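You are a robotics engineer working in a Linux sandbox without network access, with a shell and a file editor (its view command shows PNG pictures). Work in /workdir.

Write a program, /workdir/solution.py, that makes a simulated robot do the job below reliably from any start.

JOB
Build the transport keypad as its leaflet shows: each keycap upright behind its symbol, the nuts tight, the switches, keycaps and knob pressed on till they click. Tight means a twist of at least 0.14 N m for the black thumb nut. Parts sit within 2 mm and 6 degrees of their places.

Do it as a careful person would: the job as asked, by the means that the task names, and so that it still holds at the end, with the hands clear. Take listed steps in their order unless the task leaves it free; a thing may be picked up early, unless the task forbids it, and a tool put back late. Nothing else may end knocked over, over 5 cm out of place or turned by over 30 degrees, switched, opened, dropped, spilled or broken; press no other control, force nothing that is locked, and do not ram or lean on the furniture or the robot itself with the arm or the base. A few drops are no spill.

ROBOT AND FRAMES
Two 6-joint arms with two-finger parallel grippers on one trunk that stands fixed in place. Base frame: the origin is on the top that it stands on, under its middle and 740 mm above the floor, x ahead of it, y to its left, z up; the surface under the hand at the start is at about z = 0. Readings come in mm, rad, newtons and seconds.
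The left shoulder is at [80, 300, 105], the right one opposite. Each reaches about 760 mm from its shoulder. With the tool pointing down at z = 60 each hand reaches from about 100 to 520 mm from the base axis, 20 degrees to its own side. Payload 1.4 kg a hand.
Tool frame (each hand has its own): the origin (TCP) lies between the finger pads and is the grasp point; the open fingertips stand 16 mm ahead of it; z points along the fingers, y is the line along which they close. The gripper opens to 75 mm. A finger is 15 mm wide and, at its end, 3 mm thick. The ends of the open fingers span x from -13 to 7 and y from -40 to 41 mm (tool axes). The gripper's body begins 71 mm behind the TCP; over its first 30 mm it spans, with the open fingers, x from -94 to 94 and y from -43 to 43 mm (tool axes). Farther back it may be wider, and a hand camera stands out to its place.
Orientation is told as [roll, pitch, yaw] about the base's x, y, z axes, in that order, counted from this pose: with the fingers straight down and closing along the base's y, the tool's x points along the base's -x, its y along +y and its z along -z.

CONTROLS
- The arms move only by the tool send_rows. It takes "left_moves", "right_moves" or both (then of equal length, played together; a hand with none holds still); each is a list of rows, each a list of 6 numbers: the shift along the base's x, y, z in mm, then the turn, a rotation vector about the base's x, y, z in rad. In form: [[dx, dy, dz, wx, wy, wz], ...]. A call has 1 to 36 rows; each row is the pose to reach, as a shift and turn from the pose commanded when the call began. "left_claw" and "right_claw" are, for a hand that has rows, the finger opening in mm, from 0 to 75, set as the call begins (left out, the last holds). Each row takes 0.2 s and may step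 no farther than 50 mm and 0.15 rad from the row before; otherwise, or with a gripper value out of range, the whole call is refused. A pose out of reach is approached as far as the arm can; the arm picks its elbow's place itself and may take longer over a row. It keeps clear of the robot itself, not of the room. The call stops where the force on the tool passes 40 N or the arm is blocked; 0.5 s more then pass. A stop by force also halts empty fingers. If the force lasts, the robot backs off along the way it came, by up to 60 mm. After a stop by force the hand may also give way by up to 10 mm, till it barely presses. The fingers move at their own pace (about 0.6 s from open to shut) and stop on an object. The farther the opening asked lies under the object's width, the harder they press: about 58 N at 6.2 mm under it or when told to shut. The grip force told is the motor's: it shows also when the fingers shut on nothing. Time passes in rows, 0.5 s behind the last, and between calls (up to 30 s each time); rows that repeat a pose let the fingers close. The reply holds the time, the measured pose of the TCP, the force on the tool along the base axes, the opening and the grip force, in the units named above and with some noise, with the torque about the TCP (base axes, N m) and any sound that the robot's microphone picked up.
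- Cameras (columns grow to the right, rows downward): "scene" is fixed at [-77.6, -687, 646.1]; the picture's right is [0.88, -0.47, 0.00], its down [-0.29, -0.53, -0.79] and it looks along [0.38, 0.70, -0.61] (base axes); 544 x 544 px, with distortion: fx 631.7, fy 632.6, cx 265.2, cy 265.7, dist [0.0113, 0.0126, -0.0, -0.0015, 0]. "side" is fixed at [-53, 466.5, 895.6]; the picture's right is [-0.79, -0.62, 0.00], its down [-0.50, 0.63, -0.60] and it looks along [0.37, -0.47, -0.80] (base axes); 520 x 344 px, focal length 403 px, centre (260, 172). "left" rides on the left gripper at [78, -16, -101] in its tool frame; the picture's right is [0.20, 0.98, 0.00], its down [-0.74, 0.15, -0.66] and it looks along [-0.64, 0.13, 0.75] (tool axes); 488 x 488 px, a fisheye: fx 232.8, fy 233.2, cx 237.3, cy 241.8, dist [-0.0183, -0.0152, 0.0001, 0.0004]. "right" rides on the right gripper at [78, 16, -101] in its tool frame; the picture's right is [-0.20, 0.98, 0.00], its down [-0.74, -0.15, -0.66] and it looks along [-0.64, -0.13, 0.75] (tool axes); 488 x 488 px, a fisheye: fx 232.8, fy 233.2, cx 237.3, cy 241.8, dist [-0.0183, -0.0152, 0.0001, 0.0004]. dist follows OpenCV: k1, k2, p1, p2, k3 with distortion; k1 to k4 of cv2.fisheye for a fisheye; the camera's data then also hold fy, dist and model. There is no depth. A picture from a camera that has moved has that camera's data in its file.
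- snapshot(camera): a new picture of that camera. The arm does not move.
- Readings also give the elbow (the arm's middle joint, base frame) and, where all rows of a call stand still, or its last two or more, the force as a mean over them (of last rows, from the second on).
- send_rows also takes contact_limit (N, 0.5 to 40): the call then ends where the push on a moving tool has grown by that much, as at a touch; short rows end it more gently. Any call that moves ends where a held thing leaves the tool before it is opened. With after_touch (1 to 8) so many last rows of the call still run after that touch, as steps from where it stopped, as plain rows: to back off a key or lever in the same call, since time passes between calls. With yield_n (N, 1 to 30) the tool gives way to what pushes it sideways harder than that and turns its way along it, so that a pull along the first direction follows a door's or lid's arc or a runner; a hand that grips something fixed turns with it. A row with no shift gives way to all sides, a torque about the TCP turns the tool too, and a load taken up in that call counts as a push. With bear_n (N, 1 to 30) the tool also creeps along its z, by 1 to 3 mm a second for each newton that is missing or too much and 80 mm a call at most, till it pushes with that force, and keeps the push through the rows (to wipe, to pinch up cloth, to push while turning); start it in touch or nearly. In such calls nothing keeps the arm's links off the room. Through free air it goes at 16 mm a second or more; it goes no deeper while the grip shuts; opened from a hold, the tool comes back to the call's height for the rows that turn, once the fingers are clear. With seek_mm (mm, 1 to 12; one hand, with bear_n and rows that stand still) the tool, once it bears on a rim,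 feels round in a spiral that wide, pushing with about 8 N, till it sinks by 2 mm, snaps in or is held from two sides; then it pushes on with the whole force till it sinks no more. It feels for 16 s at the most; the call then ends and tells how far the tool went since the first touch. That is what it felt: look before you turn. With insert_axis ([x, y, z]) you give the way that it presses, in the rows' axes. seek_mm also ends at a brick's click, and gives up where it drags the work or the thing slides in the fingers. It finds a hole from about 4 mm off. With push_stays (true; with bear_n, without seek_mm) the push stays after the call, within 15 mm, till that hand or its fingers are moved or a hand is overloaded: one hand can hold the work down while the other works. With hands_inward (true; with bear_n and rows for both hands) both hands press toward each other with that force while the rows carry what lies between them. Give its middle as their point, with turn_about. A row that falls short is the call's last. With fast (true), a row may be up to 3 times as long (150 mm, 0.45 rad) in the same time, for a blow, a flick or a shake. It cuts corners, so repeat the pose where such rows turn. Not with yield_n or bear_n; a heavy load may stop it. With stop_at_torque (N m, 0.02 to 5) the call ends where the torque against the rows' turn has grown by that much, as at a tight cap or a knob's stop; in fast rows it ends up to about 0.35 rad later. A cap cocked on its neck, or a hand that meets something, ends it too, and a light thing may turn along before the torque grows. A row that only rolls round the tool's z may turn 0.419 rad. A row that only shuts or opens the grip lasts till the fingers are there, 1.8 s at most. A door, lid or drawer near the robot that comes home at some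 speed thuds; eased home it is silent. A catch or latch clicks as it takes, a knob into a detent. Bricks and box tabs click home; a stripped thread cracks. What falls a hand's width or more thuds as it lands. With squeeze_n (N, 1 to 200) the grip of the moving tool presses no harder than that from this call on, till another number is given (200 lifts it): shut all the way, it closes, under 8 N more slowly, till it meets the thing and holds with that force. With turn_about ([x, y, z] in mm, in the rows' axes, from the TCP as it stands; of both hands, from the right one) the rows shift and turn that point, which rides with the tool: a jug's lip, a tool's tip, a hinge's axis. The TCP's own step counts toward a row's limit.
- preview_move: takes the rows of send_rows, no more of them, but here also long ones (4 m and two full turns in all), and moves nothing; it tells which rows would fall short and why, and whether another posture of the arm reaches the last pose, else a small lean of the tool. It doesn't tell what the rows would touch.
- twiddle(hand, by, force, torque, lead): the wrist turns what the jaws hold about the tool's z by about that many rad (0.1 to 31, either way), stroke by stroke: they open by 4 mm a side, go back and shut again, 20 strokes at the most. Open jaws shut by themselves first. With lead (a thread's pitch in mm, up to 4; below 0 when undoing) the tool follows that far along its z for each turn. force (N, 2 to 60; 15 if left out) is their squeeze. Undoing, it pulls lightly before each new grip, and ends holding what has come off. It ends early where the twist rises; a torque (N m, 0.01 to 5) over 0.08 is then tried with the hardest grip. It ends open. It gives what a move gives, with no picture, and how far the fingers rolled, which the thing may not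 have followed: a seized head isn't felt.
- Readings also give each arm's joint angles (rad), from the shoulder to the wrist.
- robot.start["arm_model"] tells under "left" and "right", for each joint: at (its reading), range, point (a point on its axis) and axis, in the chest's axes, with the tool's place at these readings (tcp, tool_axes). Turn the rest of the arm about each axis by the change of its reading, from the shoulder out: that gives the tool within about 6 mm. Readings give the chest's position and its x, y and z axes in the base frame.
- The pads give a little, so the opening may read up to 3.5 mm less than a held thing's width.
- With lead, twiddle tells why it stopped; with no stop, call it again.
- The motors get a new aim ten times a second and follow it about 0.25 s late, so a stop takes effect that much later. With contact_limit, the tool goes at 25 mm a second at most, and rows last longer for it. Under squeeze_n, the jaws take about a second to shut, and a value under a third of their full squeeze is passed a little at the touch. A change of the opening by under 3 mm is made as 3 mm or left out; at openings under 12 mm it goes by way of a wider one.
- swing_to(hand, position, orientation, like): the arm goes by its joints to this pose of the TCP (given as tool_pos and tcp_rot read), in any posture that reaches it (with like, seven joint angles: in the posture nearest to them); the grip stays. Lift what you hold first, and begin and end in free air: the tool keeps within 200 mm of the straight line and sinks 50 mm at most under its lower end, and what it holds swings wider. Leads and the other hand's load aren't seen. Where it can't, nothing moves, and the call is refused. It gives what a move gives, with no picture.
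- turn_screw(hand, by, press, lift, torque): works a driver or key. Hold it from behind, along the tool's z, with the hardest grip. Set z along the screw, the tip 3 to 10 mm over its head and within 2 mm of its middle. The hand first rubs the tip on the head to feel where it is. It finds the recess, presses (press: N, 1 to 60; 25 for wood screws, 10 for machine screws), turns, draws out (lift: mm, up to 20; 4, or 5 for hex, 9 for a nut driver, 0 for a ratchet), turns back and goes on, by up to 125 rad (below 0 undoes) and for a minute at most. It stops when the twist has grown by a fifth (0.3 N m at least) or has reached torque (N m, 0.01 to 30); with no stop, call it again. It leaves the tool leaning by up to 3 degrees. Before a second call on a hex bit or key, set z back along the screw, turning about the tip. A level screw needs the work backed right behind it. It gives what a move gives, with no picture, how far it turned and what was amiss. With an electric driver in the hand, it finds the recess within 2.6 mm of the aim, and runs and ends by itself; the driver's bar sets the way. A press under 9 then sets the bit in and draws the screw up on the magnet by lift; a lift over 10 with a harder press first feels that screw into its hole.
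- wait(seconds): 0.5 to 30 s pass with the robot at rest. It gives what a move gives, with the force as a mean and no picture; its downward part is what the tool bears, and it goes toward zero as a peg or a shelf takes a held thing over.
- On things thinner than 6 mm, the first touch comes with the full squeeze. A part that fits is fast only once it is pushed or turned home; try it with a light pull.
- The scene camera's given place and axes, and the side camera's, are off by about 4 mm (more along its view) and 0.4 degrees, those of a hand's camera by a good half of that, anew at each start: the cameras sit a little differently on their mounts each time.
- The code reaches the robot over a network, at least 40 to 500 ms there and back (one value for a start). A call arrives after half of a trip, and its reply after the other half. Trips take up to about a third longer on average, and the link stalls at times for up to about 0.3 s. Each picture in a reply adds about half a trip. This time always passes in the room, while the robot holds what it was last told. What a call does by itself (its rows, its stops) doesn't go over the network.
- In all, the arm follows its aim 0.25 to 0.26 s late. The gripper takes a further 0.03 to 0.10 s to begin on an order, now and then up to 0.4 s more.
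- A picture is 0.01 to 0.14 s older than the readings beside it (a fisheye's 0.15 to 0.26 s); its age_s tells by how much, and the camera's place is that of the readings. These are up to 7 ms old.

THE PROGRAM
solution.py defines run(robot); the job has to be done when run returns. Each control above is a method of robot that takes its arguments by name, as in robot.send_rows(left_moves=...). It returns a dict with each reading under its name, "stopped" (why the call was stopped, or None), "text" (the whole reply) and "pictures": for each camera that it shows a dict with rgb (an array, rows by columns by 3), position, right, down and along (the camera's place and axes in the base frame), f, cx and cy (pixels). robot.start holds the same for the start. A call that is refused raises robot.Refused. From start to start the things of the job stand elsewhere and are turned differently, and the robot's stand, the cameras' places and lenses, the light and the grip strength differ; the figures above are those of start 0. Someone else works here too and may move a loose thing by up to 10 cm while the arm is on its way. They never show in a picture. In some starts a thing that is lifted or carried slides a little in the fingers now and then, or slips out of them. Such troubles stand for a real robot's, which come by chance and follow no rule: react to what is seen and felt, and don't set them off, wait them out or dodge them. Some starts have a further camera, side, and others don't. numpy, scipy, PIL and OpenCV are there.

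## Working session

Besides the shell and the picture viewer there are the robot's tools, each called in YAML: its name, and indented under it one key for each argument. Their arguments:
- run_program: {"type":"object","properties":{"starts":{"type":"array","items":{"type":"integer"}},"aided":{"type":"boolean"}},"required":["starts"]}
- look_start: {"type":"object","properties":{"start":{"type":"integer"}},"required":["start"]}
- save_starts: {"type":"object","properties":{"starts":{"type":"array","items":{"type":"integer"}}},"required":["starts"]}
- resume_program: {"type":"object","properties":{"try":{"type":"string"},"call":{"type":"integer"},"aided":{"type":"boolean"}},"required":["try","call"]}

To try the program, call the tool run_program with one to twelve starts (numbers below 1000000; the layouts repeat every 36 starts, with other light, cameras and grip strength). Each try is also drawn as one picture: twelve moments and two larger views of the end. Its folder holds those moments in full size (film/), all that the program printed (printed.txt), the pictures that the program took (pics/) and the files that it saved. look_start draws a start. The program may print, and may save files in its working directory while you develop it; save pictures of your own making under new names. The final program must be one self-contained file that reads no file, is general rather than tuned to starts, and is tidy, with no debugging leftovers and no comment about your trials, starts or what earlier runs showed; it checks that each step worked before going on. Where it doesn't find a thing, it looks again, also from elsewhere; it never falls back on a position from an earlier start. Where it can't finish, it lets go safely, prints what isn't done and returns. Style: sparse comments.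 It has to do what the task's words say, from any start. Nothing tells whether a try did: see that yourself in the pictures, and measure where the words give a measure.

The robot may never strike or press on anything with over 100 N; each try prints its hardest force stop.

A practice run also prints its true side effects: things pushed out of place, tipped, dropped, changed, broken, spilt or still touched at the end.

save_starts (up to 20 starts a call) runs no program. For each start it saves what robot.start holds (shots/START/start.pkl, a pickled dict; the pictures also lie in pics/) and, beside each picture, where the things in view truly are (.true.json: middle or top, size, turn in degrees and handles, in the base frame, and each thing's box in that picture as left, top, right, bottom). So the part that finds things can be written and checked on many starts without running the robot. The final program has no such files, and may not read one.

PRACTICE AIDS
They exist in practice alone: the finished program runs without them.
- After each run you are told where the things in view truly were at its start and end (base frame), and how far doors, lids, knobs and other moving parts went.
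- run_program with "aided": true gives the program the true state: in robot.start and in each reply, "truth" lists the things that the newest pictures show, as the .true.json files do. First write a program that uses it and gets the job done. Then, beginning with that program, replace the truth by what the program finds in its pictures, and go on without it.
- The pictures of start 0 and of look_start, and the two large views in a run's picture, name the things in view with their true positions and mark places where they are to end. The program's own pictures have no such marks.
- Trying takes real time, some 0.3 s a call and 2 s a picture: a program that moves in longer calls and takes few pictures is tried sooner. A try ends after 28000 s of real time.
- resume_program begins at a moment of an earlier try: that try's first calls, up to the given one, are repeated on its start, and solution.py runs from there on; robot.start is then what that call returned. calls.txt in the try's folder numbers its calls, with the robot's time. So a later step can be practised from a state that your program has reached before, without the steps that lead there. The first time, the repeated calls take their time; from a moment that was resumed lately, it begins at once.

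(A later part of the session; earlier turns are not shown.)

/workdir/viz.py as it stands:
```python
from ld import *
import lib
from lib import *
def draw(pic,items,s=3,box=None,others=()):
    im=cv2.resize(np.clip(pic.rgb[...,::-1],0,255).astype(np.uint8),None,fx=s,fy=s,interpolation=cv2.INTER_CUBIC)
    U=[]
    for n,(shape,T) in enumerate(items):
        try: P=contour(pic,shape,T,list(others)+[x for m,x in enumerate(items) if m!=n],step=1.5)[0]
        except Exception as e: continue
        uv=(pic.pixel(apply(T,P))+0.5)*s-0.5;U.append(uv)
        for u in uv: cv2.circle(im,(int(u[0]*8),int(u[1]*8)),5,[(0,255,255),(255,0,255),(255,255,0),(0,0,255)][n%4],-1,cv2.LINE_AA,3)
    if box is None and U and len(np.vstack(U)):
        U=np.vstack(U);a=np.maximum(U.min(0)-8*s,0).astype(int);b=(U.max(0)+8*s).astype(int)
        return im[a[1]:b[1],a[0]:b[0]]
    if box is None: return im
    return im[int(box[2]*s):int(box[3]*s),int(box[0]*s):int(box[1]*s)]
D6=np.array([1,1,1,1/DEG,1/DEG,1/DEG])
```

```bash
cd /workdir; f(){ awk -v a=$2 -v b=$3 '{n=substr($1,2)+0} n>=a && n<=b' runs/025_start$1/out.txt | cut -c1-190; }; f 377 92 121
```

```text
[92 t168]   fit rack 0.75 163 s2 [-0.38  0.69 -0.31  0.09  0.13 -0.01] sd [0.68 0.59 0.49] 0.03s
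[92 t168]   fit plate 0.96 514 s1 [-0.26  0.02  0.12  0.13 -0.05 -0.03] sd [0.24 0.28 0.27] 0.03s
[93 t171] l 5  [370.5 315.4  43.4] y-86.4 t0.1 F [-0.8 -0.7  0.2] Tz 0.04 w 62.90 0.10
[94 t171]   fit plate 0.95 511 s1 [-0.23 -0.1  -0.08  0.13 -0.05 -0.04] sd [0.23 0.26 0.26] 0.04s
[95 t172] l 1  [371.  316.3  32.2] y-86.4 t0.7 F [ 0.  -0.5  0.8] Tz -0.01 w 62.90 0.00
[96 t175] l 6 {'n': 30, 'claw': 0.0} [371.  316.3  31.1] y-86.6 t0.4 F [-0.7 -0.2  0.4] Tz -0.02 w 49.60 25.40
[96 t175] # grip plate -0.40 [-0.01 -0.48  0.98  0.    0.05 -0.01]
[97 t176] l 5  [370.7 316.2  48.2] y-86.6 t0.0 F [-1.2  0.4 -1.3] Tz -0.02 w 49.60 26.40
[98 t177] l 1  [371.2 316.7  54.1] y-86.6 t0.0 F [-1.1 -0.1 -1.5] Tz 0.03 w 49.60 25.90
[98 t177] # route 2.00 2.00 70 (0, 500)
[99 t182] l 25  [334.6 173.4  90.7] y-54.7 t0.8 F [ 0.2 -1.4  0.9] Tz -0.02 w 20.10 0.10 stopped in row 13 (left hand): the held thing left the tool; the commanded pose is now the measured o
[99 t182] !! the plate slipped out; trying again
[100 t182] l 1  [333.9 173.3 104. ] y-54.7 t0.5 F [-1.5  1.3 -1.3] Tz 0.01 w 0.00 27.70
[100 t182] == find plate cpu36
[100 t182] # route 9.00 9.00 30 (0, 500)
[101 t184] l 3 {'claw': 75.0} [345.3 153.8  87.5] y-58.8 t0.4 F [-2.4  1.7 -1.4] Tz 0.03 w 75.10 0.00
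[102 t184]   fit board 0.64 129 s0 [-0.59 -0.02 -0.31  0.07  0.15  0.03] sd [0.82 0.6  0.72] 0.04s
[102 t184] # unlike switch [0.11]
[102 t184]   fit switch 0.86 84 s0 [-0.12  0.03 -0.21 -0.18 -0.23  0.4 ] sd [0.56 0.49 0.5 ] 0.02s
[102 t184] # route 9.00 9.00 30 (0, 500)
[103 t187] l 9 {'claw': 75.0} [411.3 167.3  90.5] y-21.2 t11.2 F [-1.3  0.3 -0.8] Tz 0.00 w 75.10 0.00
[104 t187] # route 9.00 9.00 30 (0, 500)
[105 t190] l 7 {'claw': 75.0} [304.  175.2  86.1] y3.9 t0.1 F [ 1.9 -0.7  0.5] Tz 0.01 w 75.10 0.10
[106 t190]   fit rack 0.71 223 s16 [-0.74 -1.79  0.94  0.19  0.02  0.04] sd [0.75 0.6  0.65] 0.05s
[106 t190]   fit board 0.66 183 s13 [-0.31  1.37 -0.79  0.13 -0.07 -0.22] sd [0.58 0.43 0.55] 0.04s
[106 t190]   fit plate 0.50 173 s6 [7.38 0.9  0.72 0.21 0.48 1.23] sd [10.1  10.07  0.37] 0.14s
[106 t190]   fit plate 0.49 173 s6 [7.38 0.91 0.72 0.21 0.48 1.24] sd [10.3  10.27  0.37] 0.11s
[106 t190]   fit plate 0.50 174 s6 [7.38 0.89 0.73 0.2  0.49 1.26] sd [12.89 12.86  0.37] 0.12s
[106 t190] # unlike switch [0.34]
[106 t190]   fit switch 0.04 3 s0 [-0.12 -0.21  0.27  0.07 -0.1  -0.  ] sd [0.25 0.26 0.26] 0.02s
[106 t190]   fit switch 0.11 8 s3 [-3.75  0.54  0.31 -0.11 -0.36  0.78] sd [2.02 2.02 0.26] 0.02s
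[106 t190]   fit switch 0.16 13 s6 [  0.66 -13.27   0.77  -0.17  -0.04  21.8 ] sd [8.   8.   0.26] 0.03s
[106 t190] # unlike switch [0.12]
[106 t190]   fit switch 0.75 76 s3 [-2.77 -2.93  7.41 -0.02 -0.93  0.62] sd [0.26 0.26 0.25] 0.02s
[106 t190] # unlike switch [0.12]
[106 t190]   fit switch 0.83 57 s3 [-0.24 -3.43  4.69 -0.81 -0.48 -0.24] sd [0.28 0.31 0.32] 0.02s
[106 t190] # unlike switch [0.13]
[106 t190]   fit switch 0.93 78 s1 [-0.19 -1.52  3.28 -0.38 -0.09  0.17] sd [0.32 0.37 0.28] 0.02s
[106 t190] # spot [305. 283.   8.] -0.22 None -147.53
[106 t190] # spot [315. 259.   8.] -0.26 None -0.68
[106 t190] # spot [335. 217.   8.] -0.27 None -0.06
[106 t190] # spot [313. 185.   8.] -0.22 None -1.50
[106 t190] # spot [345. 197.   8.] -0.23 None -150.87
[106 t190] # spot [355. 175.   0.] -0.29 None -1.96
[106 t190] # spot [365. 157.   0.] -0.26 None 3.79
[106 t190] # spot [269. 307.   8.] -0.04 (array([31., 31., 16.]), array([nan, nan, nan])) -1.75
[106 t190] # spot [283. 265.   8.] -0.09 (array([18., 18., 10.]), array([130, 124, 122])) -151.92
[106 t190] # spot [357. 227.   8.] -0.13 (array([18., 18., 10.]), array([130, 124, 122])) -113.73
[106 t190] # spot [333. 273.   8.] -0.06 (array([18., 18., 10.]), array([130, 124, 122])) -155.86
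[106 t190] # spot [199. 177.   8.] -0.33 None 3.01
[106 t190] # spot [391. 177.   0.] -0.11 (array([18., 18., 10.]), array([130, 124, 122])) 108.48
[106 t190] # spot [323. 235.   8.] -1 (array([16., 16., 16.]), array([32, 30, 28])) 24.52
[106 t190]   fit switch 0.72 15 s0 [-0.81 -0.13  1.4   0.1   0.04  0.5 ] sd [10.07 10.1   0.23] 0.02s
[106 t190] # route 8.34 8.34 30 (0, 500)
[107 t202] l 10 {'claw': 75.0} [353.  243.3  86.7] y-41.9 t0.5 F [-1.  -0.4 -0.6] Tz -0.03 w 75.10 0.10
[108 t202]   fit rack 0.70 204 s3 [ 0.29 -0.5  -0.04  0.06 -0.27  0.15] sd [0.59 0.53 0.51] 0.05s
[108 t202]   fit board 0.57 113 s3 [ 0.19 -0.17  0.92 -0.16  0.05  0.02] sd [0.59 0.33 0.57] 0.04s
[108 t202]   fit plate 0.72 252 s19 [ 2.13 -2.04  0.86  0.    1.07 -1.35] sd [10.1  10.07  0.36] 0.14s
[108 t202] # unlike switch [0.11]
[108 t202]   fit switch 0.81 75 s5 [ 0.39 -0.43  2.98 -1.15  1.2  -0.13] sd [0.3  0.26 0.28] 0.03s
[108 t202]   fit switch 0.38 9 s1 [-0.04 -0.   -1.03 -0.54 -0.52  2.76] sd [0.45 0.45 0.22] 0.03s
[108 t202]   fit switch 0.39 9 s0 [-0.37  1.07 -0.26 -0.16 -0.06  1.64] sd [2.05 2.05 0.22] 0.03s
[108 t202]   fit switch 0.37 9 s0 [-0.42  1.27  0.02 -0.04 -0.01  2.1 ] sd [8.01 8.01 0.22] 0.03s
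[108 t202] # unlike switch [0.12]
[108 t202]   fit switch 0.76 67 s1 [ 0.19 -1.08 -3.99 -0.34  0.77  0.38] sd [0.22 0.22 0.22] 0.02s
[108 t202] # unlike switch [0.12]
[108 t202]   fit switch 0.81 80 s5 [ 1.95  0.99  4.65 -1.11  1.75 -0.02] sd [0.25 0.28 0.27] 0.03s
[108 t202] # spot [203. 183.   8.] -0.23 None 0.18
[108 t202] # spot [393. 183.   0.] -0.12 (array([31., 31., 16.]), array([nan, nan, nan])) -0.23
[108 t202] # spot [399. 261.   8.] -0.52 None -45.43
[108 t202] # spot [309. 185.   8.] -0.22 None -0.41
[108 t202] # spot [351. 259.   8.] -0.39 None 0.46
[108 t202] == fit_on plate cpu52
[108 t202] == pick left plate ((0), (12)) cpu52
[108 t202] # route 8.54 8.54 30 (0, 500)
[109 t210] l 6 {'claw': 64.0} [342.7 202.3  55.9] y-60.6 t0.8 F [ 0.8 -0.6  0.8] Tz 0.03 w 64.30 0.00
[110 t210]   fit rack 0.69 131 s1 [-0.17  0.35 -0.25  0.06  0.06  0.14] sd [0.48 0.37 0.45] 0.03s
[110 t210]   fit plate 0.80 424 s201 [-0.11  0.22 -2.79  0.13  3.46  0.53] sd [0.28 0.3  0.34] 0.03s
[110 t210]   fit plate 0.92 480 s328 [-0.08  0.33 -3.84  0.45  4.38  0.6 ] sd [2.02 2.02 0.34] 0.13s
[110 t210]   fit plate 0.92 480 s328 [-0.08  0.33 -3.84  0.45  4.38  0.6 ] sd [8.   8.01 0.34] 0.17s
[110 t210] !! the plate is not where it was; trying again
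[111 t213] l 3  [343.5 201.9  66.7] y-60.8 t0.9 F [ 0.6 -0.3 -0.6] Tz -0.03 w 64.30 0.20
[111 t213] == find plate cpu54
[111 t213] # route 9.00 9.00 30 (0, 500)
[112 t214] l 3 {'claw': 75.0} [357.7 181.1  85.9] y-54.1 t0.4 F [-2.5  1.4 -1. ] Tz -0.02 w 75.10 0.10
[113 t214]   fit rack 0.72 129 s1 [ 0.39 -0.38 -0.23 -0.02  0.05 -0.19] sd [0.62 0.44 0.51] 0.04s
[113 t214]   fit board 0.63 114 s1 [-0.28 -0.26  0.05  0.    0.15  0.02] sd [0.5  0.31 0.52] 0.04s
[113 t214]   fit plate 0.84 377 s183 [ 5.67 -1.16 -2.6  -0.29  3.33 -0.75] sd [10.1  10.07  0.37] 0.20s
[113 t214]   fit plate 0.84 377 s182 [ 5.67 -1.16 -2.6  -0.29  3.33 -0.75] sd [10.3  10.26  0.37] 0.19s
[113 t214]   fit plate 0.84 377 s182 [ 5.67 -1.16 -2.6  -0.29  3.33 -0.75] sd [12.88 12.86  0.37] 0.17s
[113 t214] # unlike switch [0.1]
[113 t214]   fit switch 0.84 83 s1 [-0.02  0.15 -1.45 -1.19 -0.05  0.65] sd [0.26 0.23 0.25] 0.02s
[113 t214] # spot [300. 278.   8.] -0.26 None -150.41
[113 t214] # spot [312. 256.   8.] -0.26 None 2.25
[113 t214] # spot [324. 236.   8.] -0.24 None -60.86
[113 t214] # spot [334. 216.   8.] -0.21 None -151.36
[113 t214] # spot [388. 178.   0.] -0.13 (array([31., 31., 16.]), array([nan, nan, nan])) 6.80
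[113 t214] # spot [346. 196.   8.] -0.22 None -0.59
[113 t214] # spot [356. 178.   0.] -0.30 None -1.19
[113 t214] # spot [366. 160.   0.] -0.25 None -61.94
[113 t214] # spot [244.  94.   0.] -0.22 None -0.20
[113 t214] # spot [358. 226.   8.] -0.21 None 0.98
[113 t214] # spot [330. 278.   8.] -0.10 (array([31., 31., 16.]), array([nan, nan, nan])) 0.42
[113 t214] # spot [338. 262.   8.] -0.13 (array([31., 31., 16.]), array([nan, nan, nan])) 8.53
[113 t214] # spot [318. 198.   8.] -0.10 (array([18., 18., 10.]), array([130, 124, 122])) -59.70
[113 t214] # spot [284. 258.   8.] -0.14 (array([31., 31., 16.]), array([nan, nan, nan])) -4.29
[113 t214] # route 9.00 9.00 30 (0, 500)
[114 t227] l 9 {'claw': 75.0} [419.9 195.9  90.6] y-16.7 t10.8 F [-2.6  0.8 -0.6] Tz -0.02 w 75.10 0.00
[115 t227] # spot [389. 178.   0.] -0.16 (array([31., 31., 16.]), array([nan, nan, nan])) -1.71
[115 t227] # spot [327. 278.   8.] -0.07 (array([31., 31., 16.]), array([nan, nan, nan])) -0.97
[115 t227] # spot [323. 238.   8.] -0.25 None -150.34
[115 t227] # spot [335. 216.   8.] -0.23 None 2.25
[115 t227] # spot [347. 196.   8.] -0.21 None -0.88
[115 t227] # spot [357. 178.   0.] -0.20 (array([18., 18., 10.]), array([130, 124, 122])) -151.80
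[115 t227] # spot [367. 158.   0.] -0.20 (array([18., 18., 10.]), array([130, 124, 122])) 28.80
[115 t227] # spot [497. 216.   8.] -0.11 (array([18., 18., 10.]), array([130, 124, 122])) 62.85
[115 t227] # spot [361. 220.   8.] -0.21 None 27.74
[115 t227] # spot [327. 182.   8.] -0.09 (array([31., 31., 16.]), array([nan, nan, nan])) 7.30
[115 t227] # spot [341.  38.   0.] -0.22 None 7.01
[115 t227] # spot [311. 216.   8.] -0.07 (array([31., 31., 16.]), array([nan, nan, nan])) -2.18
[115 t227] # spot [317. 258.   8.] -0.23 None 1.03
[115 t227] # spot [493. 272.   8.] -0.09 (array([21., 21., 12.]), array([32, 30, 28])) -0.55
[115 t227] # route 9.00 9.00 30 (0, 500)
[116 t238] l 7 {'claw': 75.0} [311.1 205.3  85.8] y10.8 t0.4 F [ 2.8 -0.7  0.2] Tz 0.03 w 75.10 0.10
[117 t238]   fit rack 0.81 281 s5 [-0.75 -0.5   0.75  0.21 -0.01 -0.06] sd [0.65 0.53 0.56] 0.04s
[117 t238]   fit plate 0.49 191 s12 [ 3.18 -0.5   0.18 -0.23  0.91 -0.04] sd [10.1  10.07  0.43] 0.19s
[117 t238]   fit plate 0.49 191 s12 [ 3.18 -0.5   0.18 -0.23  0.91 -0.04] sd [10.3  10.26  0.43] 0.18s
[117 t238]   fit plate 0.49 191 s12 [ 3.18 -0.5   0.19 -0.23  0.92 -0.04] sd [12.88 12.86  0.43] 0.19s
[117 t238] # unlike switch [0.1]
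[117 t238]   fit switch 0.81 76 s5 [-2.78 -2.49  8.98  0.36 -1.22  0.61] sd [0.25 0.24 0.31] 0.03s
[117 t238] # unlike switch [0.12]
[117 t238]   fit switch 0.90 73 s1 [ 0.14 -2.75  4.17  0.06 -0.17 -0.15] sd [0.24 0.31 0.35] 0.03s
[117 t238] # unlike switch [0.12]
[117 t238]   fit switch 0.90 85 s0 [ 0.12 -0.81  1.88  0.09 -0.13  0.35] sd [0.22 0.27 0.32] 0.04s
[117 t238] # spot [304. 282.   8.] -0.34 (array([16., 16., 16.]), array([32, 30, 28])) 23.59
[117 t238]   fit switch 0.36 14 s0 [ 0.81  0.41 -1.45  0.23  0.04 -1.82] sd [10.08 10.1   0.26] 0.02s
[117 t238]   fit switch 0.36 14 s0 [ 0.85  0.42 -1.51  0.23  0.04 -1.86] sd [10.28 10.29  0.26] 0.02s
[117 t238]   fit switch 0.36 14 s0 [ 0.95  0.46 -1.77  0.21  0.01 -2.43] sd [12.87 12.88  0.26] 0.02s
[117 t238] # spot [374. 182.   0.] -0.04 (array([18., 18., 10.]), array([130, 124, 122])) -67.83
[117 t238] # spot [314. 260.   8.] -0.31 None 2.39
[117 t238] # spot [326. 238.   8.] -0.30 (array([16., 16., 16.]), array([32, 30, 28])) 23.93
[117 t238]   fit switch 0.43 16 s0 [-0.88 -0.16  1.66  0.09  0.05  0.12] sd [10.07 10.1   0.28] 0.03s
[117 t238] # route 7.99 7.99 30 (0, 500)
[118 t246] l 10 {'claw': 75.0} [361.9 274.   87. ] y-36.4 t0.3 F [-2.1 -0.1 -1.1] Tz 0.00 w 75.10 0.10
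[119 t246]   fit rack 0.68 199 s1 [-0.16  0.46  0.02  0.09 -0.09  0.03] sd [0.54 0.52 0.45] 0.05s
[119 t246]   fit plate 0.73 235 s9 [ 0.98 -2.03  0.32 -0.04  0.79  0.15] sd [10.1  10.07  0.43] 0.14s
[119 t246] # unlike switch [0.09]
[119 t246]   fit switch 0.91 85 s2 [-0.81 -1.02  2.88  0.93  0.67 -0.13] sd [0.36 0.29 0.32] 0.02s
[119 t246] # unlike switch [0.11]
[119 t246]   fit switch 0.86 81 s2 [ 0.32 -0.4   2.97 -0.21  1.    0.62] sd [0.23 0.23 0.28] 0.02s
[119 t246]   fit switch 0.34 7 s1 [ 0.47 -0.04 -0.57 -0.27  0.88  0.92] sd [0.46 0.43 0.26] 0.02s
[119 t246]   fit switch 0.34 8 s0 [ 0.74  1.06 -0.4  -0.14  0.06  0.48] sd [2.05 2.05 0.26] 0.02s
[119 t246]   fit switch 0.34 8 s0 [ 0.85  1.43 -0.06 -0.03 -0.01  2.02] sd [8.01 8.01 0.26] 0.02s
[119 t246] # unlike switch [0.1]
[119 t246]   fit switch 0.78 65 s2 [ 0.03 -2.3  -4.95  1.34  0.55 -0.04] sd [0.25 0.2  0.28] 0.03s
[119 t246] # unlike switch [0.11]
[119 t246]   fit switch 0.76 73 s1 [ 1.18  0.81  2.69 -0.1   1.12 -0.48] sd [0.22 0.25 0.31] 0.02s
[119 t246] # spot [349. 261.   8.] -0.47 None 27.68
[119 t246] # spot [401. 261.   8.] -0.50 None -41.29
[119 t246] # spot [281. 321.   8.] -0.38 None 67.03
[119 t246] # spot [437. 263.   8.] -0.50 None -135.86
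[119 t246] # spot [211. 183.   8.] -0.12 (array([31., 31., 16.]), array([nan, nan, nan])) 0.25
[119 t246] # spot [309. 187.   8.] -0.23 None -0.21
[119 t246] == fit_on plate cpu82
[119 t246] == pick left plate ((0), (12)) cpu82
[119 t246] # route 8.55 8.55 30 (0, 500)
[120 t253] l 7 {'claw': 64.0} [344.  203.4  54.5] y-59.1 t0.8 F [ 1.1 -0.2  0.1] Tz -0.01 w 63.90 0.10
[121 t253]   fit rack 0.67 129 s0 [ 0.06 -0.13 -0.24 -0.1  -0.03  0.05] sd [0.52 0.4  0.48] 0.04s
[121 t253]   fit plate 0.79 425 s220 [-0.45 -0.95 -2.41  0.13  3.76 -0.88] sd [0.3  0.33 0.35] 0.04s
[121 t253]   fit plate 0.93 492 s334 [-0.44 -0.86 -3.45  0.57  4.65 -0.84] sd [2.02 2.03 0.35] 0.16s
[121 t253]   fit plate 0.93 492 s334 [-0.44 -0.86 -3.45  0.57  4.65 -0.84] sd [8.01 8.01 0.35] 0.16s
[121 t253] !! the plate is not where it was; trying again
```

```bash
cd /workdir; python3 show.py -s -p 25:384 132 136 153 156 158 160; cp v/a.png v/b.png;  python3 show.py -s -p 25:393 361 364 366 368 370 372; f(){ awk -v a=$2 -v b=$3 '{n=substr($1,2)+0} n>=a && n<=b' runs/025_start$1/out.txt | cut -c1-190; }; f 393 330 345
```

```text
[330 t539]   fit base 0.65 94 s4 [-4.48  1.62 -0.28  0.    0.12 -0.04] sd [2.22 2.27 0.97] 0.18s
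[330 t539]   fit plate 0.74 293 s37 [ 2.88  0.02 -0.04  0.47  0.02  0.19] sd [0.46 0.28 0.94] 0.05s
[330 t539]   fit plate 0.74 293 s34 [ 2.88  0.03 -0.03  0.48  0.01  0.19] sd [0.48 0.31 0.95] 0.05s
[330 t539]   fit plate 0.74 293 s19 [ 2.97 -0.01 -0.13  0.49 -0.08  0.25] sd [0.71 0.6  0.98] 0.05s
[330 t539]   fit nut 0.20 9 s80 [  3.31 -11.02  17.05   2.18  -1.19  -0.08] sd [0.38 0.34 1.36] 0.03s
[330 t539]   fit nut 0.26 12 s82 [  2.97 -10.85  15.95   2.12  -1.26  -0.13] sd [0.38 0.34 1.69] 0.03s
[330 t539]   fit nut 0.44 20 s99 [  2.07 -10.81  13.71   2.15  -2.25  -0.07] sd [0.38 0.34 4.22] 0.03s
[330 t539] # tight -0.01
[330 t539] == fit_on nut cpu47
[330 t539] == pick right nut ((18), (0)) cpu47
[330 t539] # route 2.83 2.83 30 (0, 500)
[331 t544] r 15 {'claw': 34.7} [ 389.4 -298.    53.4] y-84.8 t0.6 F [-2.1  0.4 -0.3] Tz 0.00 w 34.90 0.10
[332 t544]   fit tray 0.95 232 s1 [ 0.02 -0.45 -0.21 -0.25 -0.01 -0.1 ] sd [1.1  1.08 0.91] 0.04s
[332 t544] # unlike nut [0.09]
[332 t544]   fit nut 0.95 41 s2 [-0.02  1.84  3.74  0.28 -0.33  0.59] sd [0.51 0.42 0.47] 0.02s
[333 t546] r 5  [ 390.2 -298.    39.7] y-84.6 t0.4 F [0.1 0.3 0.7] Tz -0.05 w 34.90 0.10
[334 t546]   fit tray 0.96 234 s1 [-0.    0.25 -0.02 -0.13 -0.01 -0.05] sd [0.44 0.35 0.42] 0.03s
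[334 t546]   fit nut 0.91 43 s1 [ 0.29  2.03  3.27 -0.03 -0.21  0.74] sd [0.28 0.3  0.36] 0.02s
[335 t548] r 1  [ 388.8 -298.1   28.7] y-83.5 t0.3 F [-2.8  0.8  0.8] Tz -0.02 w 34.90 0.00
[336 t549] r 1  [ 388.7 -298.1   28.5] y-83.6 t0.4 F [-1.5 -0.3  0.3] Tz 0.02 w 34.90 0.10
[337 t550] r 1  [ 388.9 -298.1   29. ] y-83.6 t0.4 F [-0.7  0.1 -0.5] Tz -0.02 w 34.90 0.10
[338 t551] r 1  [ 390.3 -298.9   28.6] y-83.7 t0.2 F [-1.1 -0.4 -0.4] Tz -0.03 w 34.90 0.00
[339 t552] r 1  [ 390.1 -298.    29. ] y-83.5 t0.2 F [ 0.3 -2.1 -0.3] Tz 0.00 w 34.90 0.10
[340 t553] r 1  [ 388.1 -298.    29.1] y-83.2 t0.3 F [-1.3  1.2 -0.8] Tz -0.02 w 34.90 0.10
[341 t554] r 1  [ 389.2 -297.6   29.3] y-83.5 t0.1 F [-3.  -0.1 -0.8] Tz -0.05 w 34.90 0.10
[342 t557] r 6 {'n': 20, 'claw': 0.0} [ 390.7 -297.8   31.1] y-83.6 t0.3 F [ 0.  -0.   0.1] Tz 0.00 w 21.10 16.40
[342 t557] # grip nut 0.40 [ 0.06  1.35 -1.57 -0.28 -0.08 -0.  ]
[342 t557] # route 3.04 3.04 54 (0, 500)
[343 t562] r 18  [378.8 -14.6  76.6] y-25.4 t0.7 F [ 0.2 -0.3  0.5] Tz -0.01 w 21.10 15.70
[344 t562]   fit base 0.79 90 s19 [ 0.11  1.95 -3.64  0.08 -0.26  0.2 ] sd [0.86 1.14 0.98] 0.04s
[344 t562]   fit nut 0.88 26 s1 [ 0.37  1.86  3.04 -0.24 -0.11  0.01] sd [0.2  0.48 0.49] 0.02s
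[345 t563] r 1  [377.8 -12.1  64.7] y-23.9 t0.2 F [-0.1  0.3  0.7] Tz -0.02 w 21.10 16.50
```

View /workdir/v/b.png

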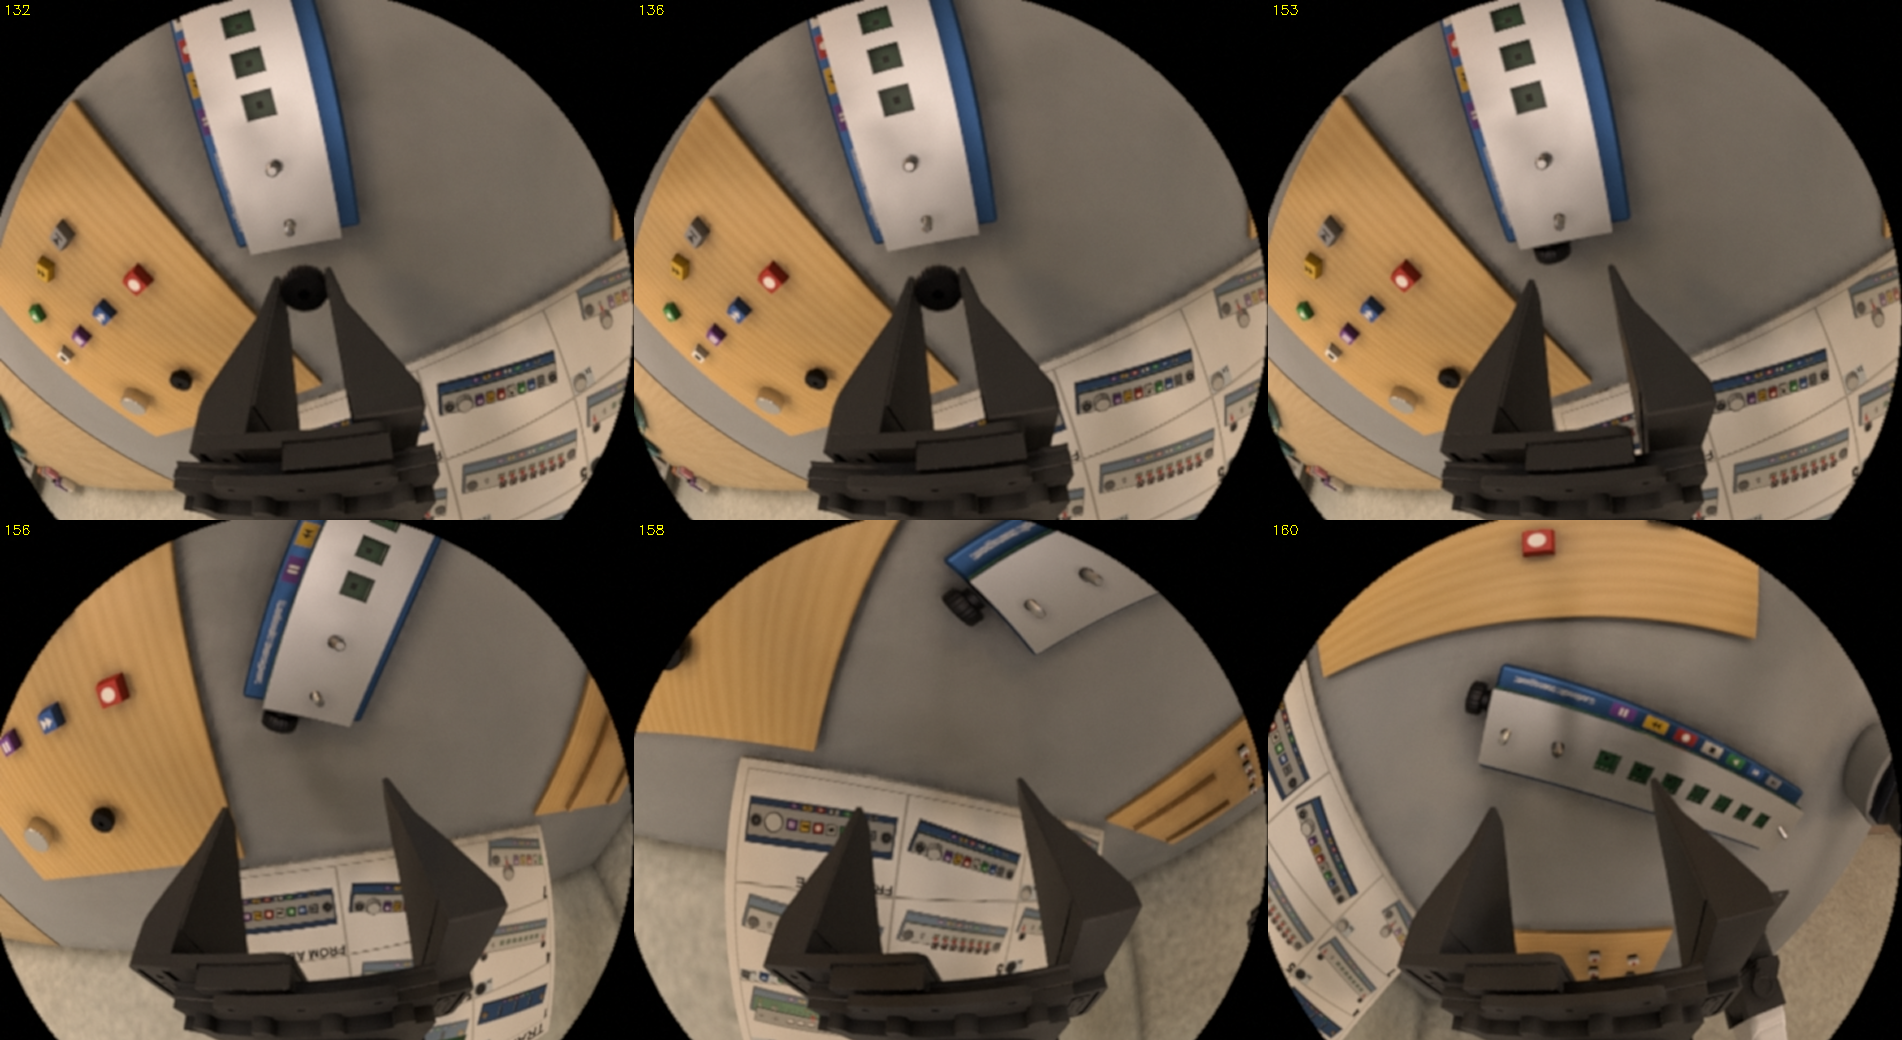

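View /workdir/v/a.png

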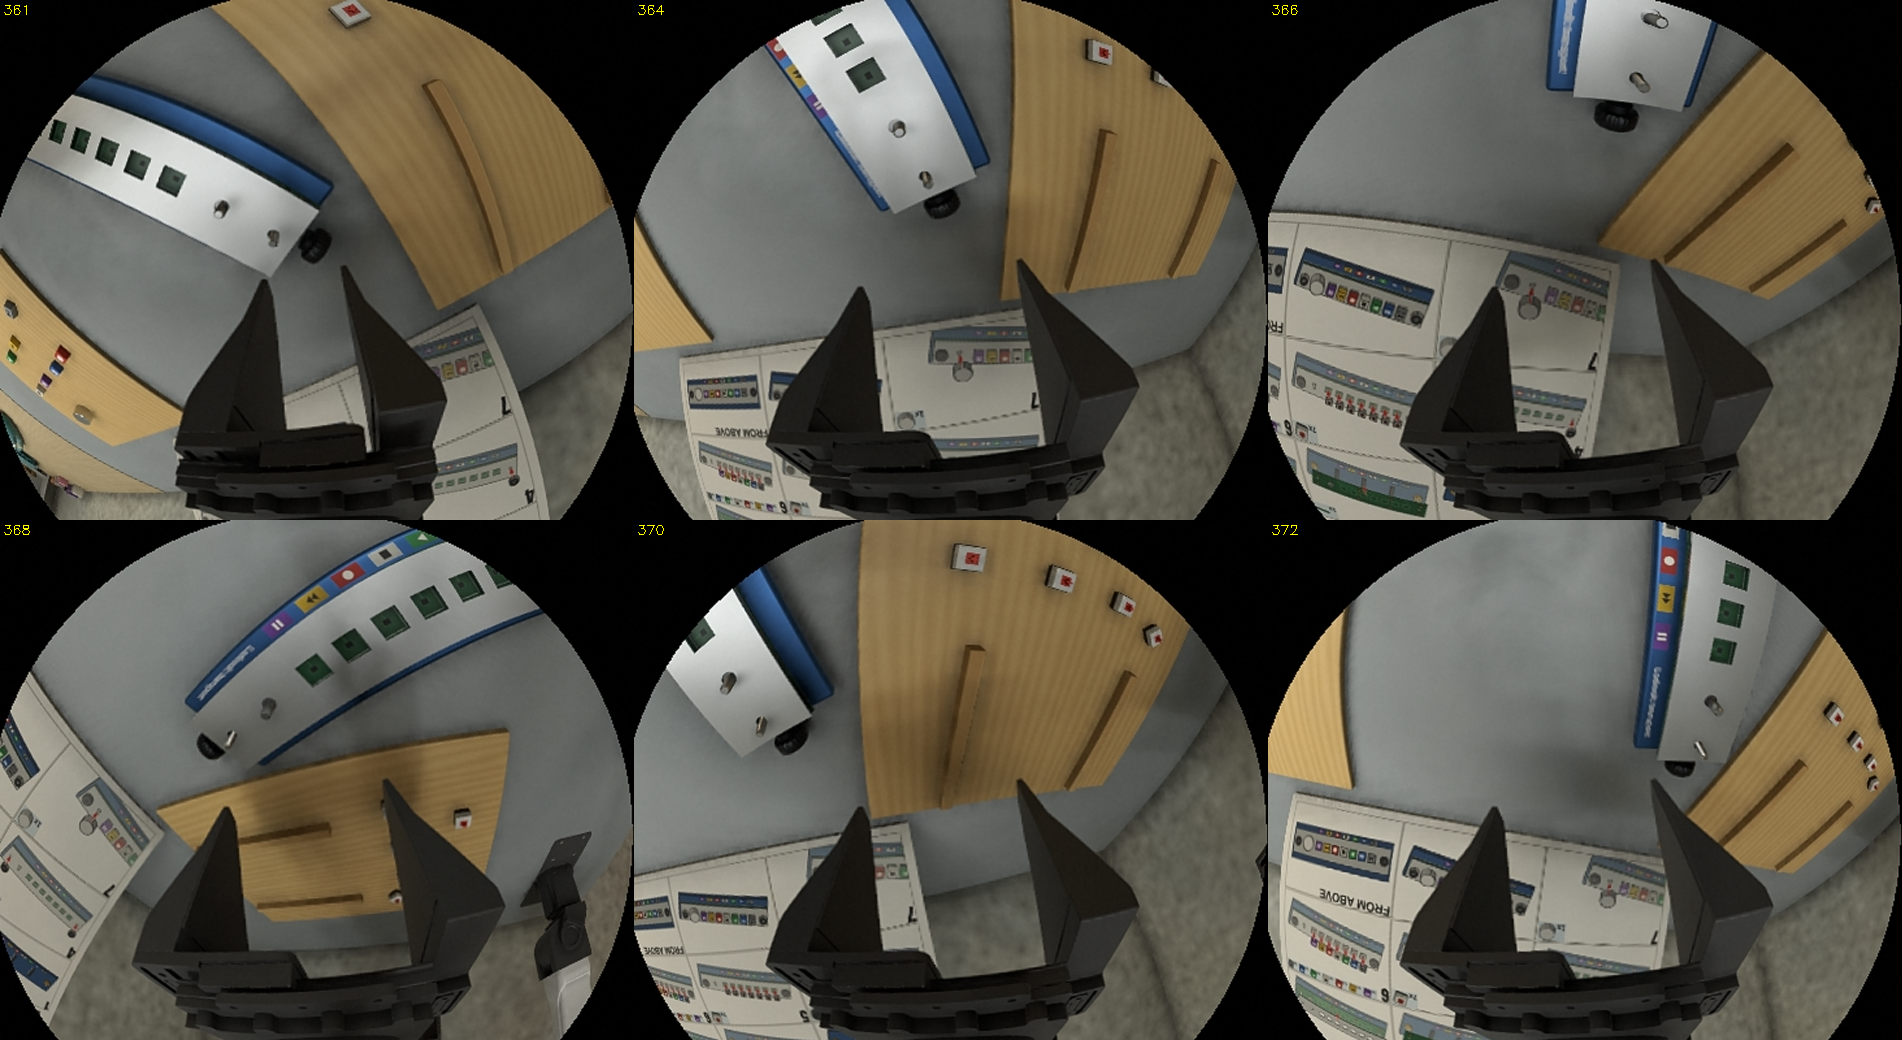

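```bash
cd /workdir; f(){ awk -v a=$2 -v b=$3 '{n=substr($1,2)+0} n>=a && n<=b' runs/025_start$1/out.txt | cut -c1-190; }; f 384 108 132 | grep -v ' [lr] 1 '; echo; f 393 76 215 | grep -v ' [lr] [0-9]* ' | head -120
```

```text
[118 t188] # lowered plate 0.87 [-0.04  0.27] [0. 0.] False
[118 t188] # in plate 0 [-0.05 -0.27 -0.87  0.29 -0.3   0.04]
[120 t191] l 4 {'claw': 63.5} [249.8  26.8  38.8] y-20.1 t0.8 F [ 0.2 -0.  -0.3] Tz 0.05 w 63.50 0.00
[121 t192] l 5  [249.1  26.1  59.2] y-20.1 t1.1 F [ 0.1  0.3 -1.2] Tz 0.01 w 63.50 0.10
[122 t192]   fit base 0.84 323 s2 [-0.47  0.01  0.31  0.18  0.16  0.03] sd [0.59 0.61 0.42] 0.05s
[122 t192]   fit plate 0.87 467 s8 [ 0.15 -0.3   0.8   0.31 -0.22 -0.01] sd [0.44 0.42 0.31] 0.04s
[122 t192] # seated plate True [ 0.31 -0.16  0.23  0.08 -0.07 -0.  ]
[122 t192] == fit_on nut cpu36
[122 t192] == pick right nut ((6), (0)) cpu36
[122 t192] # route 6.59 6.59 30 (0, 500)
[123 t196] l 14  [277.7 297.7 130.6] y-0.1 t0.8 F [ 1.6 -0.4  1. ] Tz 0.03 w 63.50 0.00
[123 t196] # route 9.00 9.00 30 (0, 500)
[124 t200] r 16 {'claw': 34.7} [ 412.3 -124.7   55.9] y91.3 t0.5 F [-2.6 -1.9 -0.4] Tz 0.00 w 35.00 0.10
[125 t200]   fit tray 0.78 149 s1 [-0.41  0.66  0.29  0.13  0.09  0.04] sd [0.7  0.78 0.75] 0.03s
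[125 t200] # unlike nut [0.09]
[125 t200]   fit nut 0.95 41 s1 [-0.3  -0.04  0.86 -0.59 -0.24 -0.2 ] sd [0.4  0.37 0.41] 0.02s
[126 t202] r 5  [ 411.  -122.6   38.8] y92.0 t0.1 F [1.4 0.6 0.5] Tz 0.00 w 35.00 0.00
[127 t202]   fit tray 0.78 147 s1 [ 0.58  0.16  0.42 -0.01 -0.17 -0.08] sd [0.61 0.46 0.55] 0.04s
[127 t202]   fit nut 0.93 44 s0 [-0.1  -0.58  1.16 -0.17  0.1  -0.84] sd [0.31 0.32 0.36] 0.02s
[130 t206] r 6 {'n': 20, 'claw': 0.0} [ 410.7 -122.    27.4] y91.1 t0.4 F [ 0.3 -0.   0.2] Tz -0.02 w 21.10 19.30
[130 t206] # grip nut 0.40 [-0.1   0.82  2.14 -0.27  0.24  0.15]
[130 t206] # route 3.00 3.00 54 (0, 500)
[131 t212] r 22  [359.9 -13.7  69.7] y-19.9 t0.4 F [1.  0.4 0.6] Tz 0.01 w 21.10 19.40
[132 t212]   fit base 0.55 137 s28 [ 5.23 -4.24  0.42 -0.37  0.12 -0.05] sd [3.32 1.63 0.91] 0.15s
[132 t212]   fit base 0.55 137 s7 [ 5.31 -4.21  0.55 -0.07  0.15 -0.05] sd [3.87 2.58 0.91] 0.14s
[132 t212]   fit nut 0.89 27 s1 [ 0.01 -0.02  0.98 -0.31  0.45  0.04] sd [0.21 0.47 0.49] 0.03s
[132 t212] # route 3.00 3.00 54 (0, 500)

[78 t166] # route 2.00 2.00 54 (0, 330)
[81 t175]   fit base 0.12 43 s0 [ 0.19  0.18 -0.05  0.01  0.07 -0.03] sd [1.15 0.96 0.66] 0.06s
[81 t175]   fit base 0.15 44 s31 [12.63  0.5   0.75 -0.11 -0.22  0.09] sd [2.31 2.22 0.66] 0.16s
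[81 t175]   fit base 0.42 173 s1 [  0.03 -10.28   0.01  -0.01  -0.06  -0.07] sd [8.08 8.06 0.66] 0.17s
[81 t175]   fit board 0.75 361 s0 [ 0.26  0.38  0.16 -0.42 -0.11  0.58] sd [1.05 0.79 1.62] 0.19s
[81 t175] !! the base is not where it was; trying again
[82 t178] == set_down left [510.32 215.06  17.02   2.68   6.83 -47.82] cpu33
[82 t178] # route 2.00 2.00 70 (0, 500)
[84 t185]   fit rack 0.81 80 s1 [ 0.2   0.28  0.39  0.01  0.03 -0.16] sd [0.63 0.72 0.71] 0.05s
[84 t185]   fit board 0.87 419 s0 [ 0.03  0.04 -0.09  0.01  0.04  0.02] sd [0.23 0.13 0.2 ] 0.05s
[96 t199]   fit board 0.84 397 s0 [-0.47  0.83 -0.    0.26 -0.05  0.35] sd [3.67 3.53 2.72] 0.18s
[96 t199] == find base cpu33
[96 t199] # route 2.18 2.18 70 (0, 500)
[98 t204]   fit base 0.83 475 s1 [ 1.2  -2.47  0.51  0.07  0.13 -0.65] sd [10.08 10.08  0.72] 0.17s
[98 t204] == fit_on board cpu34
[98 t204] == pick left board ((0), (82)) cpu35
[98 t204] # route 1.11 1.11 42 (0, 380)
[100 t212]   fit rack 0.83 95 s1 [-0.25  0.23  0.03  0.08  0.08 -0.22] sd [0.58 0.68 0.68] 0.04s
[100 t212]   fit board 0.83 379 s2 [ 0.41 -0.59 -0.2  -0.06 -0.04  0.09] sd [0.51 0.51 0.5 ] 0.04s
[102 t216]   fit board 0.84 409 s0 [ 0.16  0.15  0.03 -0.02 -0.03  0.11] sd [0.37 0.3  0.36] 0.06s
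[105 t221] # grip board -0.90 [-0.66  0.07  1.    0.24  0.04 -0.11]
[107 t224] # route 0.86 0.86 54 (0, 330)
[109 t233]   fit base 0.94 336 s2 [-0.13  0.39  0.23  0.13  0.31 -0.29] sd [0.81 0.84 0.58] 0.04s
[109 t233]   fit board 0.84 400 s0 [ 0.35  0.11  0.36  0.11 -0.05 -0.08] sd [1.04 0.79 1.62] 0.14s
[109 t233] # route 2.00 2.00 70 (0, 500)
[111 t236]   fit base 0.97 157 s6 [1.4  0.11 0.03 0.   0.03 0.22] sd [0.59 0.62 0.49] 0.05s
[111 t236]   fit board 0.82 391 s0 [ 0.11  0.01 -0.08  0.01  0.03 -0.01] sd [0.3  0.13 0.47] 0.05s
[122 t248] # lowered board -0.91 [-0.02 -0.34] [0. 0.] False
[122 t248] # in board 0 [0.17 0.34 0.9  0.08 0.1  0.01]
[126 t253]   fit base 0.93 383 s7 [-1.05 -0.36 -0.26 -0.48 -0.09 -0.07] sd [0.61 0.6  0.45] 0.06s
[126 t253]   fit board 0.82 376 s10 [ 1.25  0.66 -0.16  0.04 -0.26  0.03] sd [0.45 0.42 0.3 ] 0.04s
[126 t253] # seated board True [ 0.83  0.53  0.06  0.01 -0.1   0.02]
[126 t253] == fit_on plate cpu39
[126 t253] == pick left plate ((0), (12)) cpu39
[126 t253] # route 0.64 0.64 30 (0, 380)
[128 t259]   fit rack 0.85 191 s1 [-0.06  0.46 -0.31  0.13  0.08 -0.07] sd [0.57 0.58 0.48] 0.03s
[128 t259]   fit plate 0.96 509 s8 [-0.16 -0.78  0.37  0.16 -0.04  0.02] sd [0.24 0.26 0.27] 0.03s
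[130 t263]   fit plate 0.93 501 s0 [-0.1   0.21  0.04  0.09  0.01  0.02] sd [0.23 0.23 0.28] 0.08s
[135 t270] # grip plate -0.50 [-0.04  0.63 -0.79  0.1  -0.12 -0.08]
[137 t273] # route 2.00 2.00 70 (0, 500)
[139 t279]   fit base 0.89 174 s2 [-0.34 -0.63 -0.53  0.09  0.04  0.05] sd [0.73 0.69 0.52] 0.05s
[139 t279]   fit plate 0.79 381 s0 [ 0.61  0.11  0.09 -0.16  0.12 -0.11] sd [1.03 0.52 1.05] 0.15s
[139 t279] # route 2.00 2.00 70 (0, 500)
[141 t283]   fit base 0.83 123 s1 [-0.56 -0.19  0.12  0.01  0.03 -0.04] sd [0.58 0.57 0.44] 0.06s
[141 t283]   fit plate 0.79 383 s0 [ 0.04 -0.01 -0.12  0.15  0.03 -0.01] sd [0.25 0.12 0.35] 0.05s
[154 t297] # lowered plate 0.21 [ 0.4  -0.23] [0. 0.] False
[154 t297] # in plate 0 [ 0.4   0.23 -0.21 -0.19  0.08  0.09]
[158 t302]   fit base 0.89 326 s1 [-0.03  0.46  0.14  0.13  0.1   0.09] sd [0.61 0.6  0.47] 0.04s
[158 t302]   fit plate 0.89 463 s2 [-0.31  0.08  0.43  0.24 -0.04 -0.13] sd [0.44 0.42 0.32] 0.03s
[158 t302] # seated plate True [-0.15  0.13  0.1   0.06 -0.01 -0.07]
[158 t302] == fit_on nut cpu42
[158 t302] == pick right nut ((17), (0)) cpu42
[158 t302] # route 9.00 9.00 30 (0, 500)
[159 t306] # route 4.40 4.40 30 (0, 500)
[161 t311]   fit tray 0.96 313 s3 [-0.99  0.77 -0.69  0.06  0.13 -0.09] sd [0.72 0.65 0.62] 0.04s
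[161 t311] # unlike nut [0.09]
[161 t311]   fit nut 0.93 40 s4 [ 0.26  1.72  3.61  0.17 -0.95 -0.25] sd [0.32 0.3  0.35] 0.02s
[163 t313]   fit tray 0.96 302 s1 [ 0.56 -0.21  0.09 -0.06 -0.16  0.01] sd [0.46 0.31 0.38] 0.04s
[163 t313]   fit nut 0.93 43 s2 [ 0.84  1.99  3.75 -0.03 -0.44  0.49] sd [0.24 0.23 0.29] 0.02s
[165 t318] # grip nut 0.00 [-0.67  0.55  1.03 -0.   -0.07  0.47]
[165 t318] # route 2.94 2.94 54 (0, 500)
[167 t325]   fit base 0.14 34 s5 [-0.72 -2.18 -0.28 -0.14  0.09 -0.05] sd [0.99 0.99 0.66] 0.05s
[167 t325]   fit base 0.70 120 s20 [ 2.65  9.73  0.24  0.19 -0.09 -0.08] sd [2.23 2.23 0.66] 0.15s
[167 t325]   fit nut 0.76 22 s1 [ 0.78  1.62  3.03 -0.13 -0.28  0.01] sd [0.23 0.46 0.49] 0.03s
[167 t325] # route 2.94 2.94 54 (0, 500)
[169 t328]   fit base 0.71 175 s0 [-0.09 -0.31 -0.35 -0.05 -0.03 -0.1 ] sd [0.66 0.55 0.53] 0.05s
[169 t328]   fit nut 0.77 22 s2 [ 0.08  0.27  1.04  0.72 -0.63 -0.04] sd [0.2  0.36 0.49] 0.02s
[177 t337] # lowered nut -0.63 [-0.23 -0.16] [0. 0.] False
[177 t337] # in nut 0 [-0.22  0.16  0.63 -0.05 -0.39 -0.04]
[181 t341]   fit base 0.72 182 s1 [-0.3   0.02 -0.19 -0.07 -0.1   0.08] sd [0.66 0.73 0.56] 0.04s
[181 t341]   fit nut 0.91 41 s2 [ 1.14  2.37  4.4  -0.15 -0.09  0.11] sd [0.35 0.36 1.53] 0.02s
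[181 t341] # seated nut True [-0.01  0.04 -0.39 -0.01 -0.01  0.  ]
[181 t341] == screw nut cpu44
[181 t341] # route 0.78 0.78 30 (0, 500)
[183 t346]   fit base 0.71 212 s0 [ 0.19  0.47 -0.21  0.07  0.08  0.11] sd [0.79 0.97 0.71] 0.05s
[183 t346]   fit plate 0.94 327 s0 [-0.11  0.06 -0.05  0.12  0.03 -0.11] sd [0.26 0.23 0.36] 0.04s
[183 t346]   fit nut 0.83 36 s2 [-1.73  0.35  3.28 -0.5   0.18  0.13] sd [0.23 0.28 0.65] 0.02s
[203 t372] # stroke False 31 32 h -0.18 -1.37 T 0.00 [271.62 -52.68   0.01   0.01   0.01  20.18]
[207 t378]   fit base 0.70 207 s0 [ 0.6  -1.17  0.03 -0.03  0.05 -0.22] sd [2.15 2.25 0.87] 0.18s
[207 t378]   fit plate 0.94 323 s3 [-0.19  0.1   0.03  0.24  0.01 -0.2 ] sd [0.22 0.2  0.34] 0.04s
[207 t378]   fit nut 0.68 35 s66 [-4.77 -1.29  3.9   3.63 -1.8  -0.19] sd [0.21 0.25 0.68] 0.03s
[207 t378]   fit nut 0.68 35 s51 [-4.6  -1.24  3.34  3.59 -1.11 -0.21] sd [0.21 0.25 1.21] 0.03s
[207 t378]   fit nut 0.69 35 s43 [-4.67 -1.23  3.25  3.62 -0.66 -0.2 ] sd [0.21 0.25 4.06] 0.03s
```

```bash
cd /workdir; python3 show.py -s 25:393 81 167 169 181 183 344; cp v/a.png v/b.png; python3 show.py -s 25:384 122 132 134; grep -h "lowered nut" runs/02[15]_*/out.txt | awk '{print $6}' | sort -n | tr '\n' ' '
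```

```text
-4.71 -1.70 -0.63 2.59 2.87 3.07 3.58 3.75 3.85 3.88 4.02 4.12 4.14 4.19 4.28 4.37 4.43 4.45 4.46 4.49 4.51 4.54 4.58 4.60 4.60 4.62 4.68 4.70 4.71 4.73 4.75 4.76 4.83 4.92 4.96 5.01 5.02 5.05 5.16 5.19 5.25 5.32 5.34 5.52 6.48 10.12 11.02 11.29 11.30 11.31 11.33 11.39 11.41 11.48 11.53 11.66 11.70 11.73 11.84 11.91 11.92 11.95 11.96 12.01 12.03 12.29 12.31 12.36 12.45 12.51 12.60 
```

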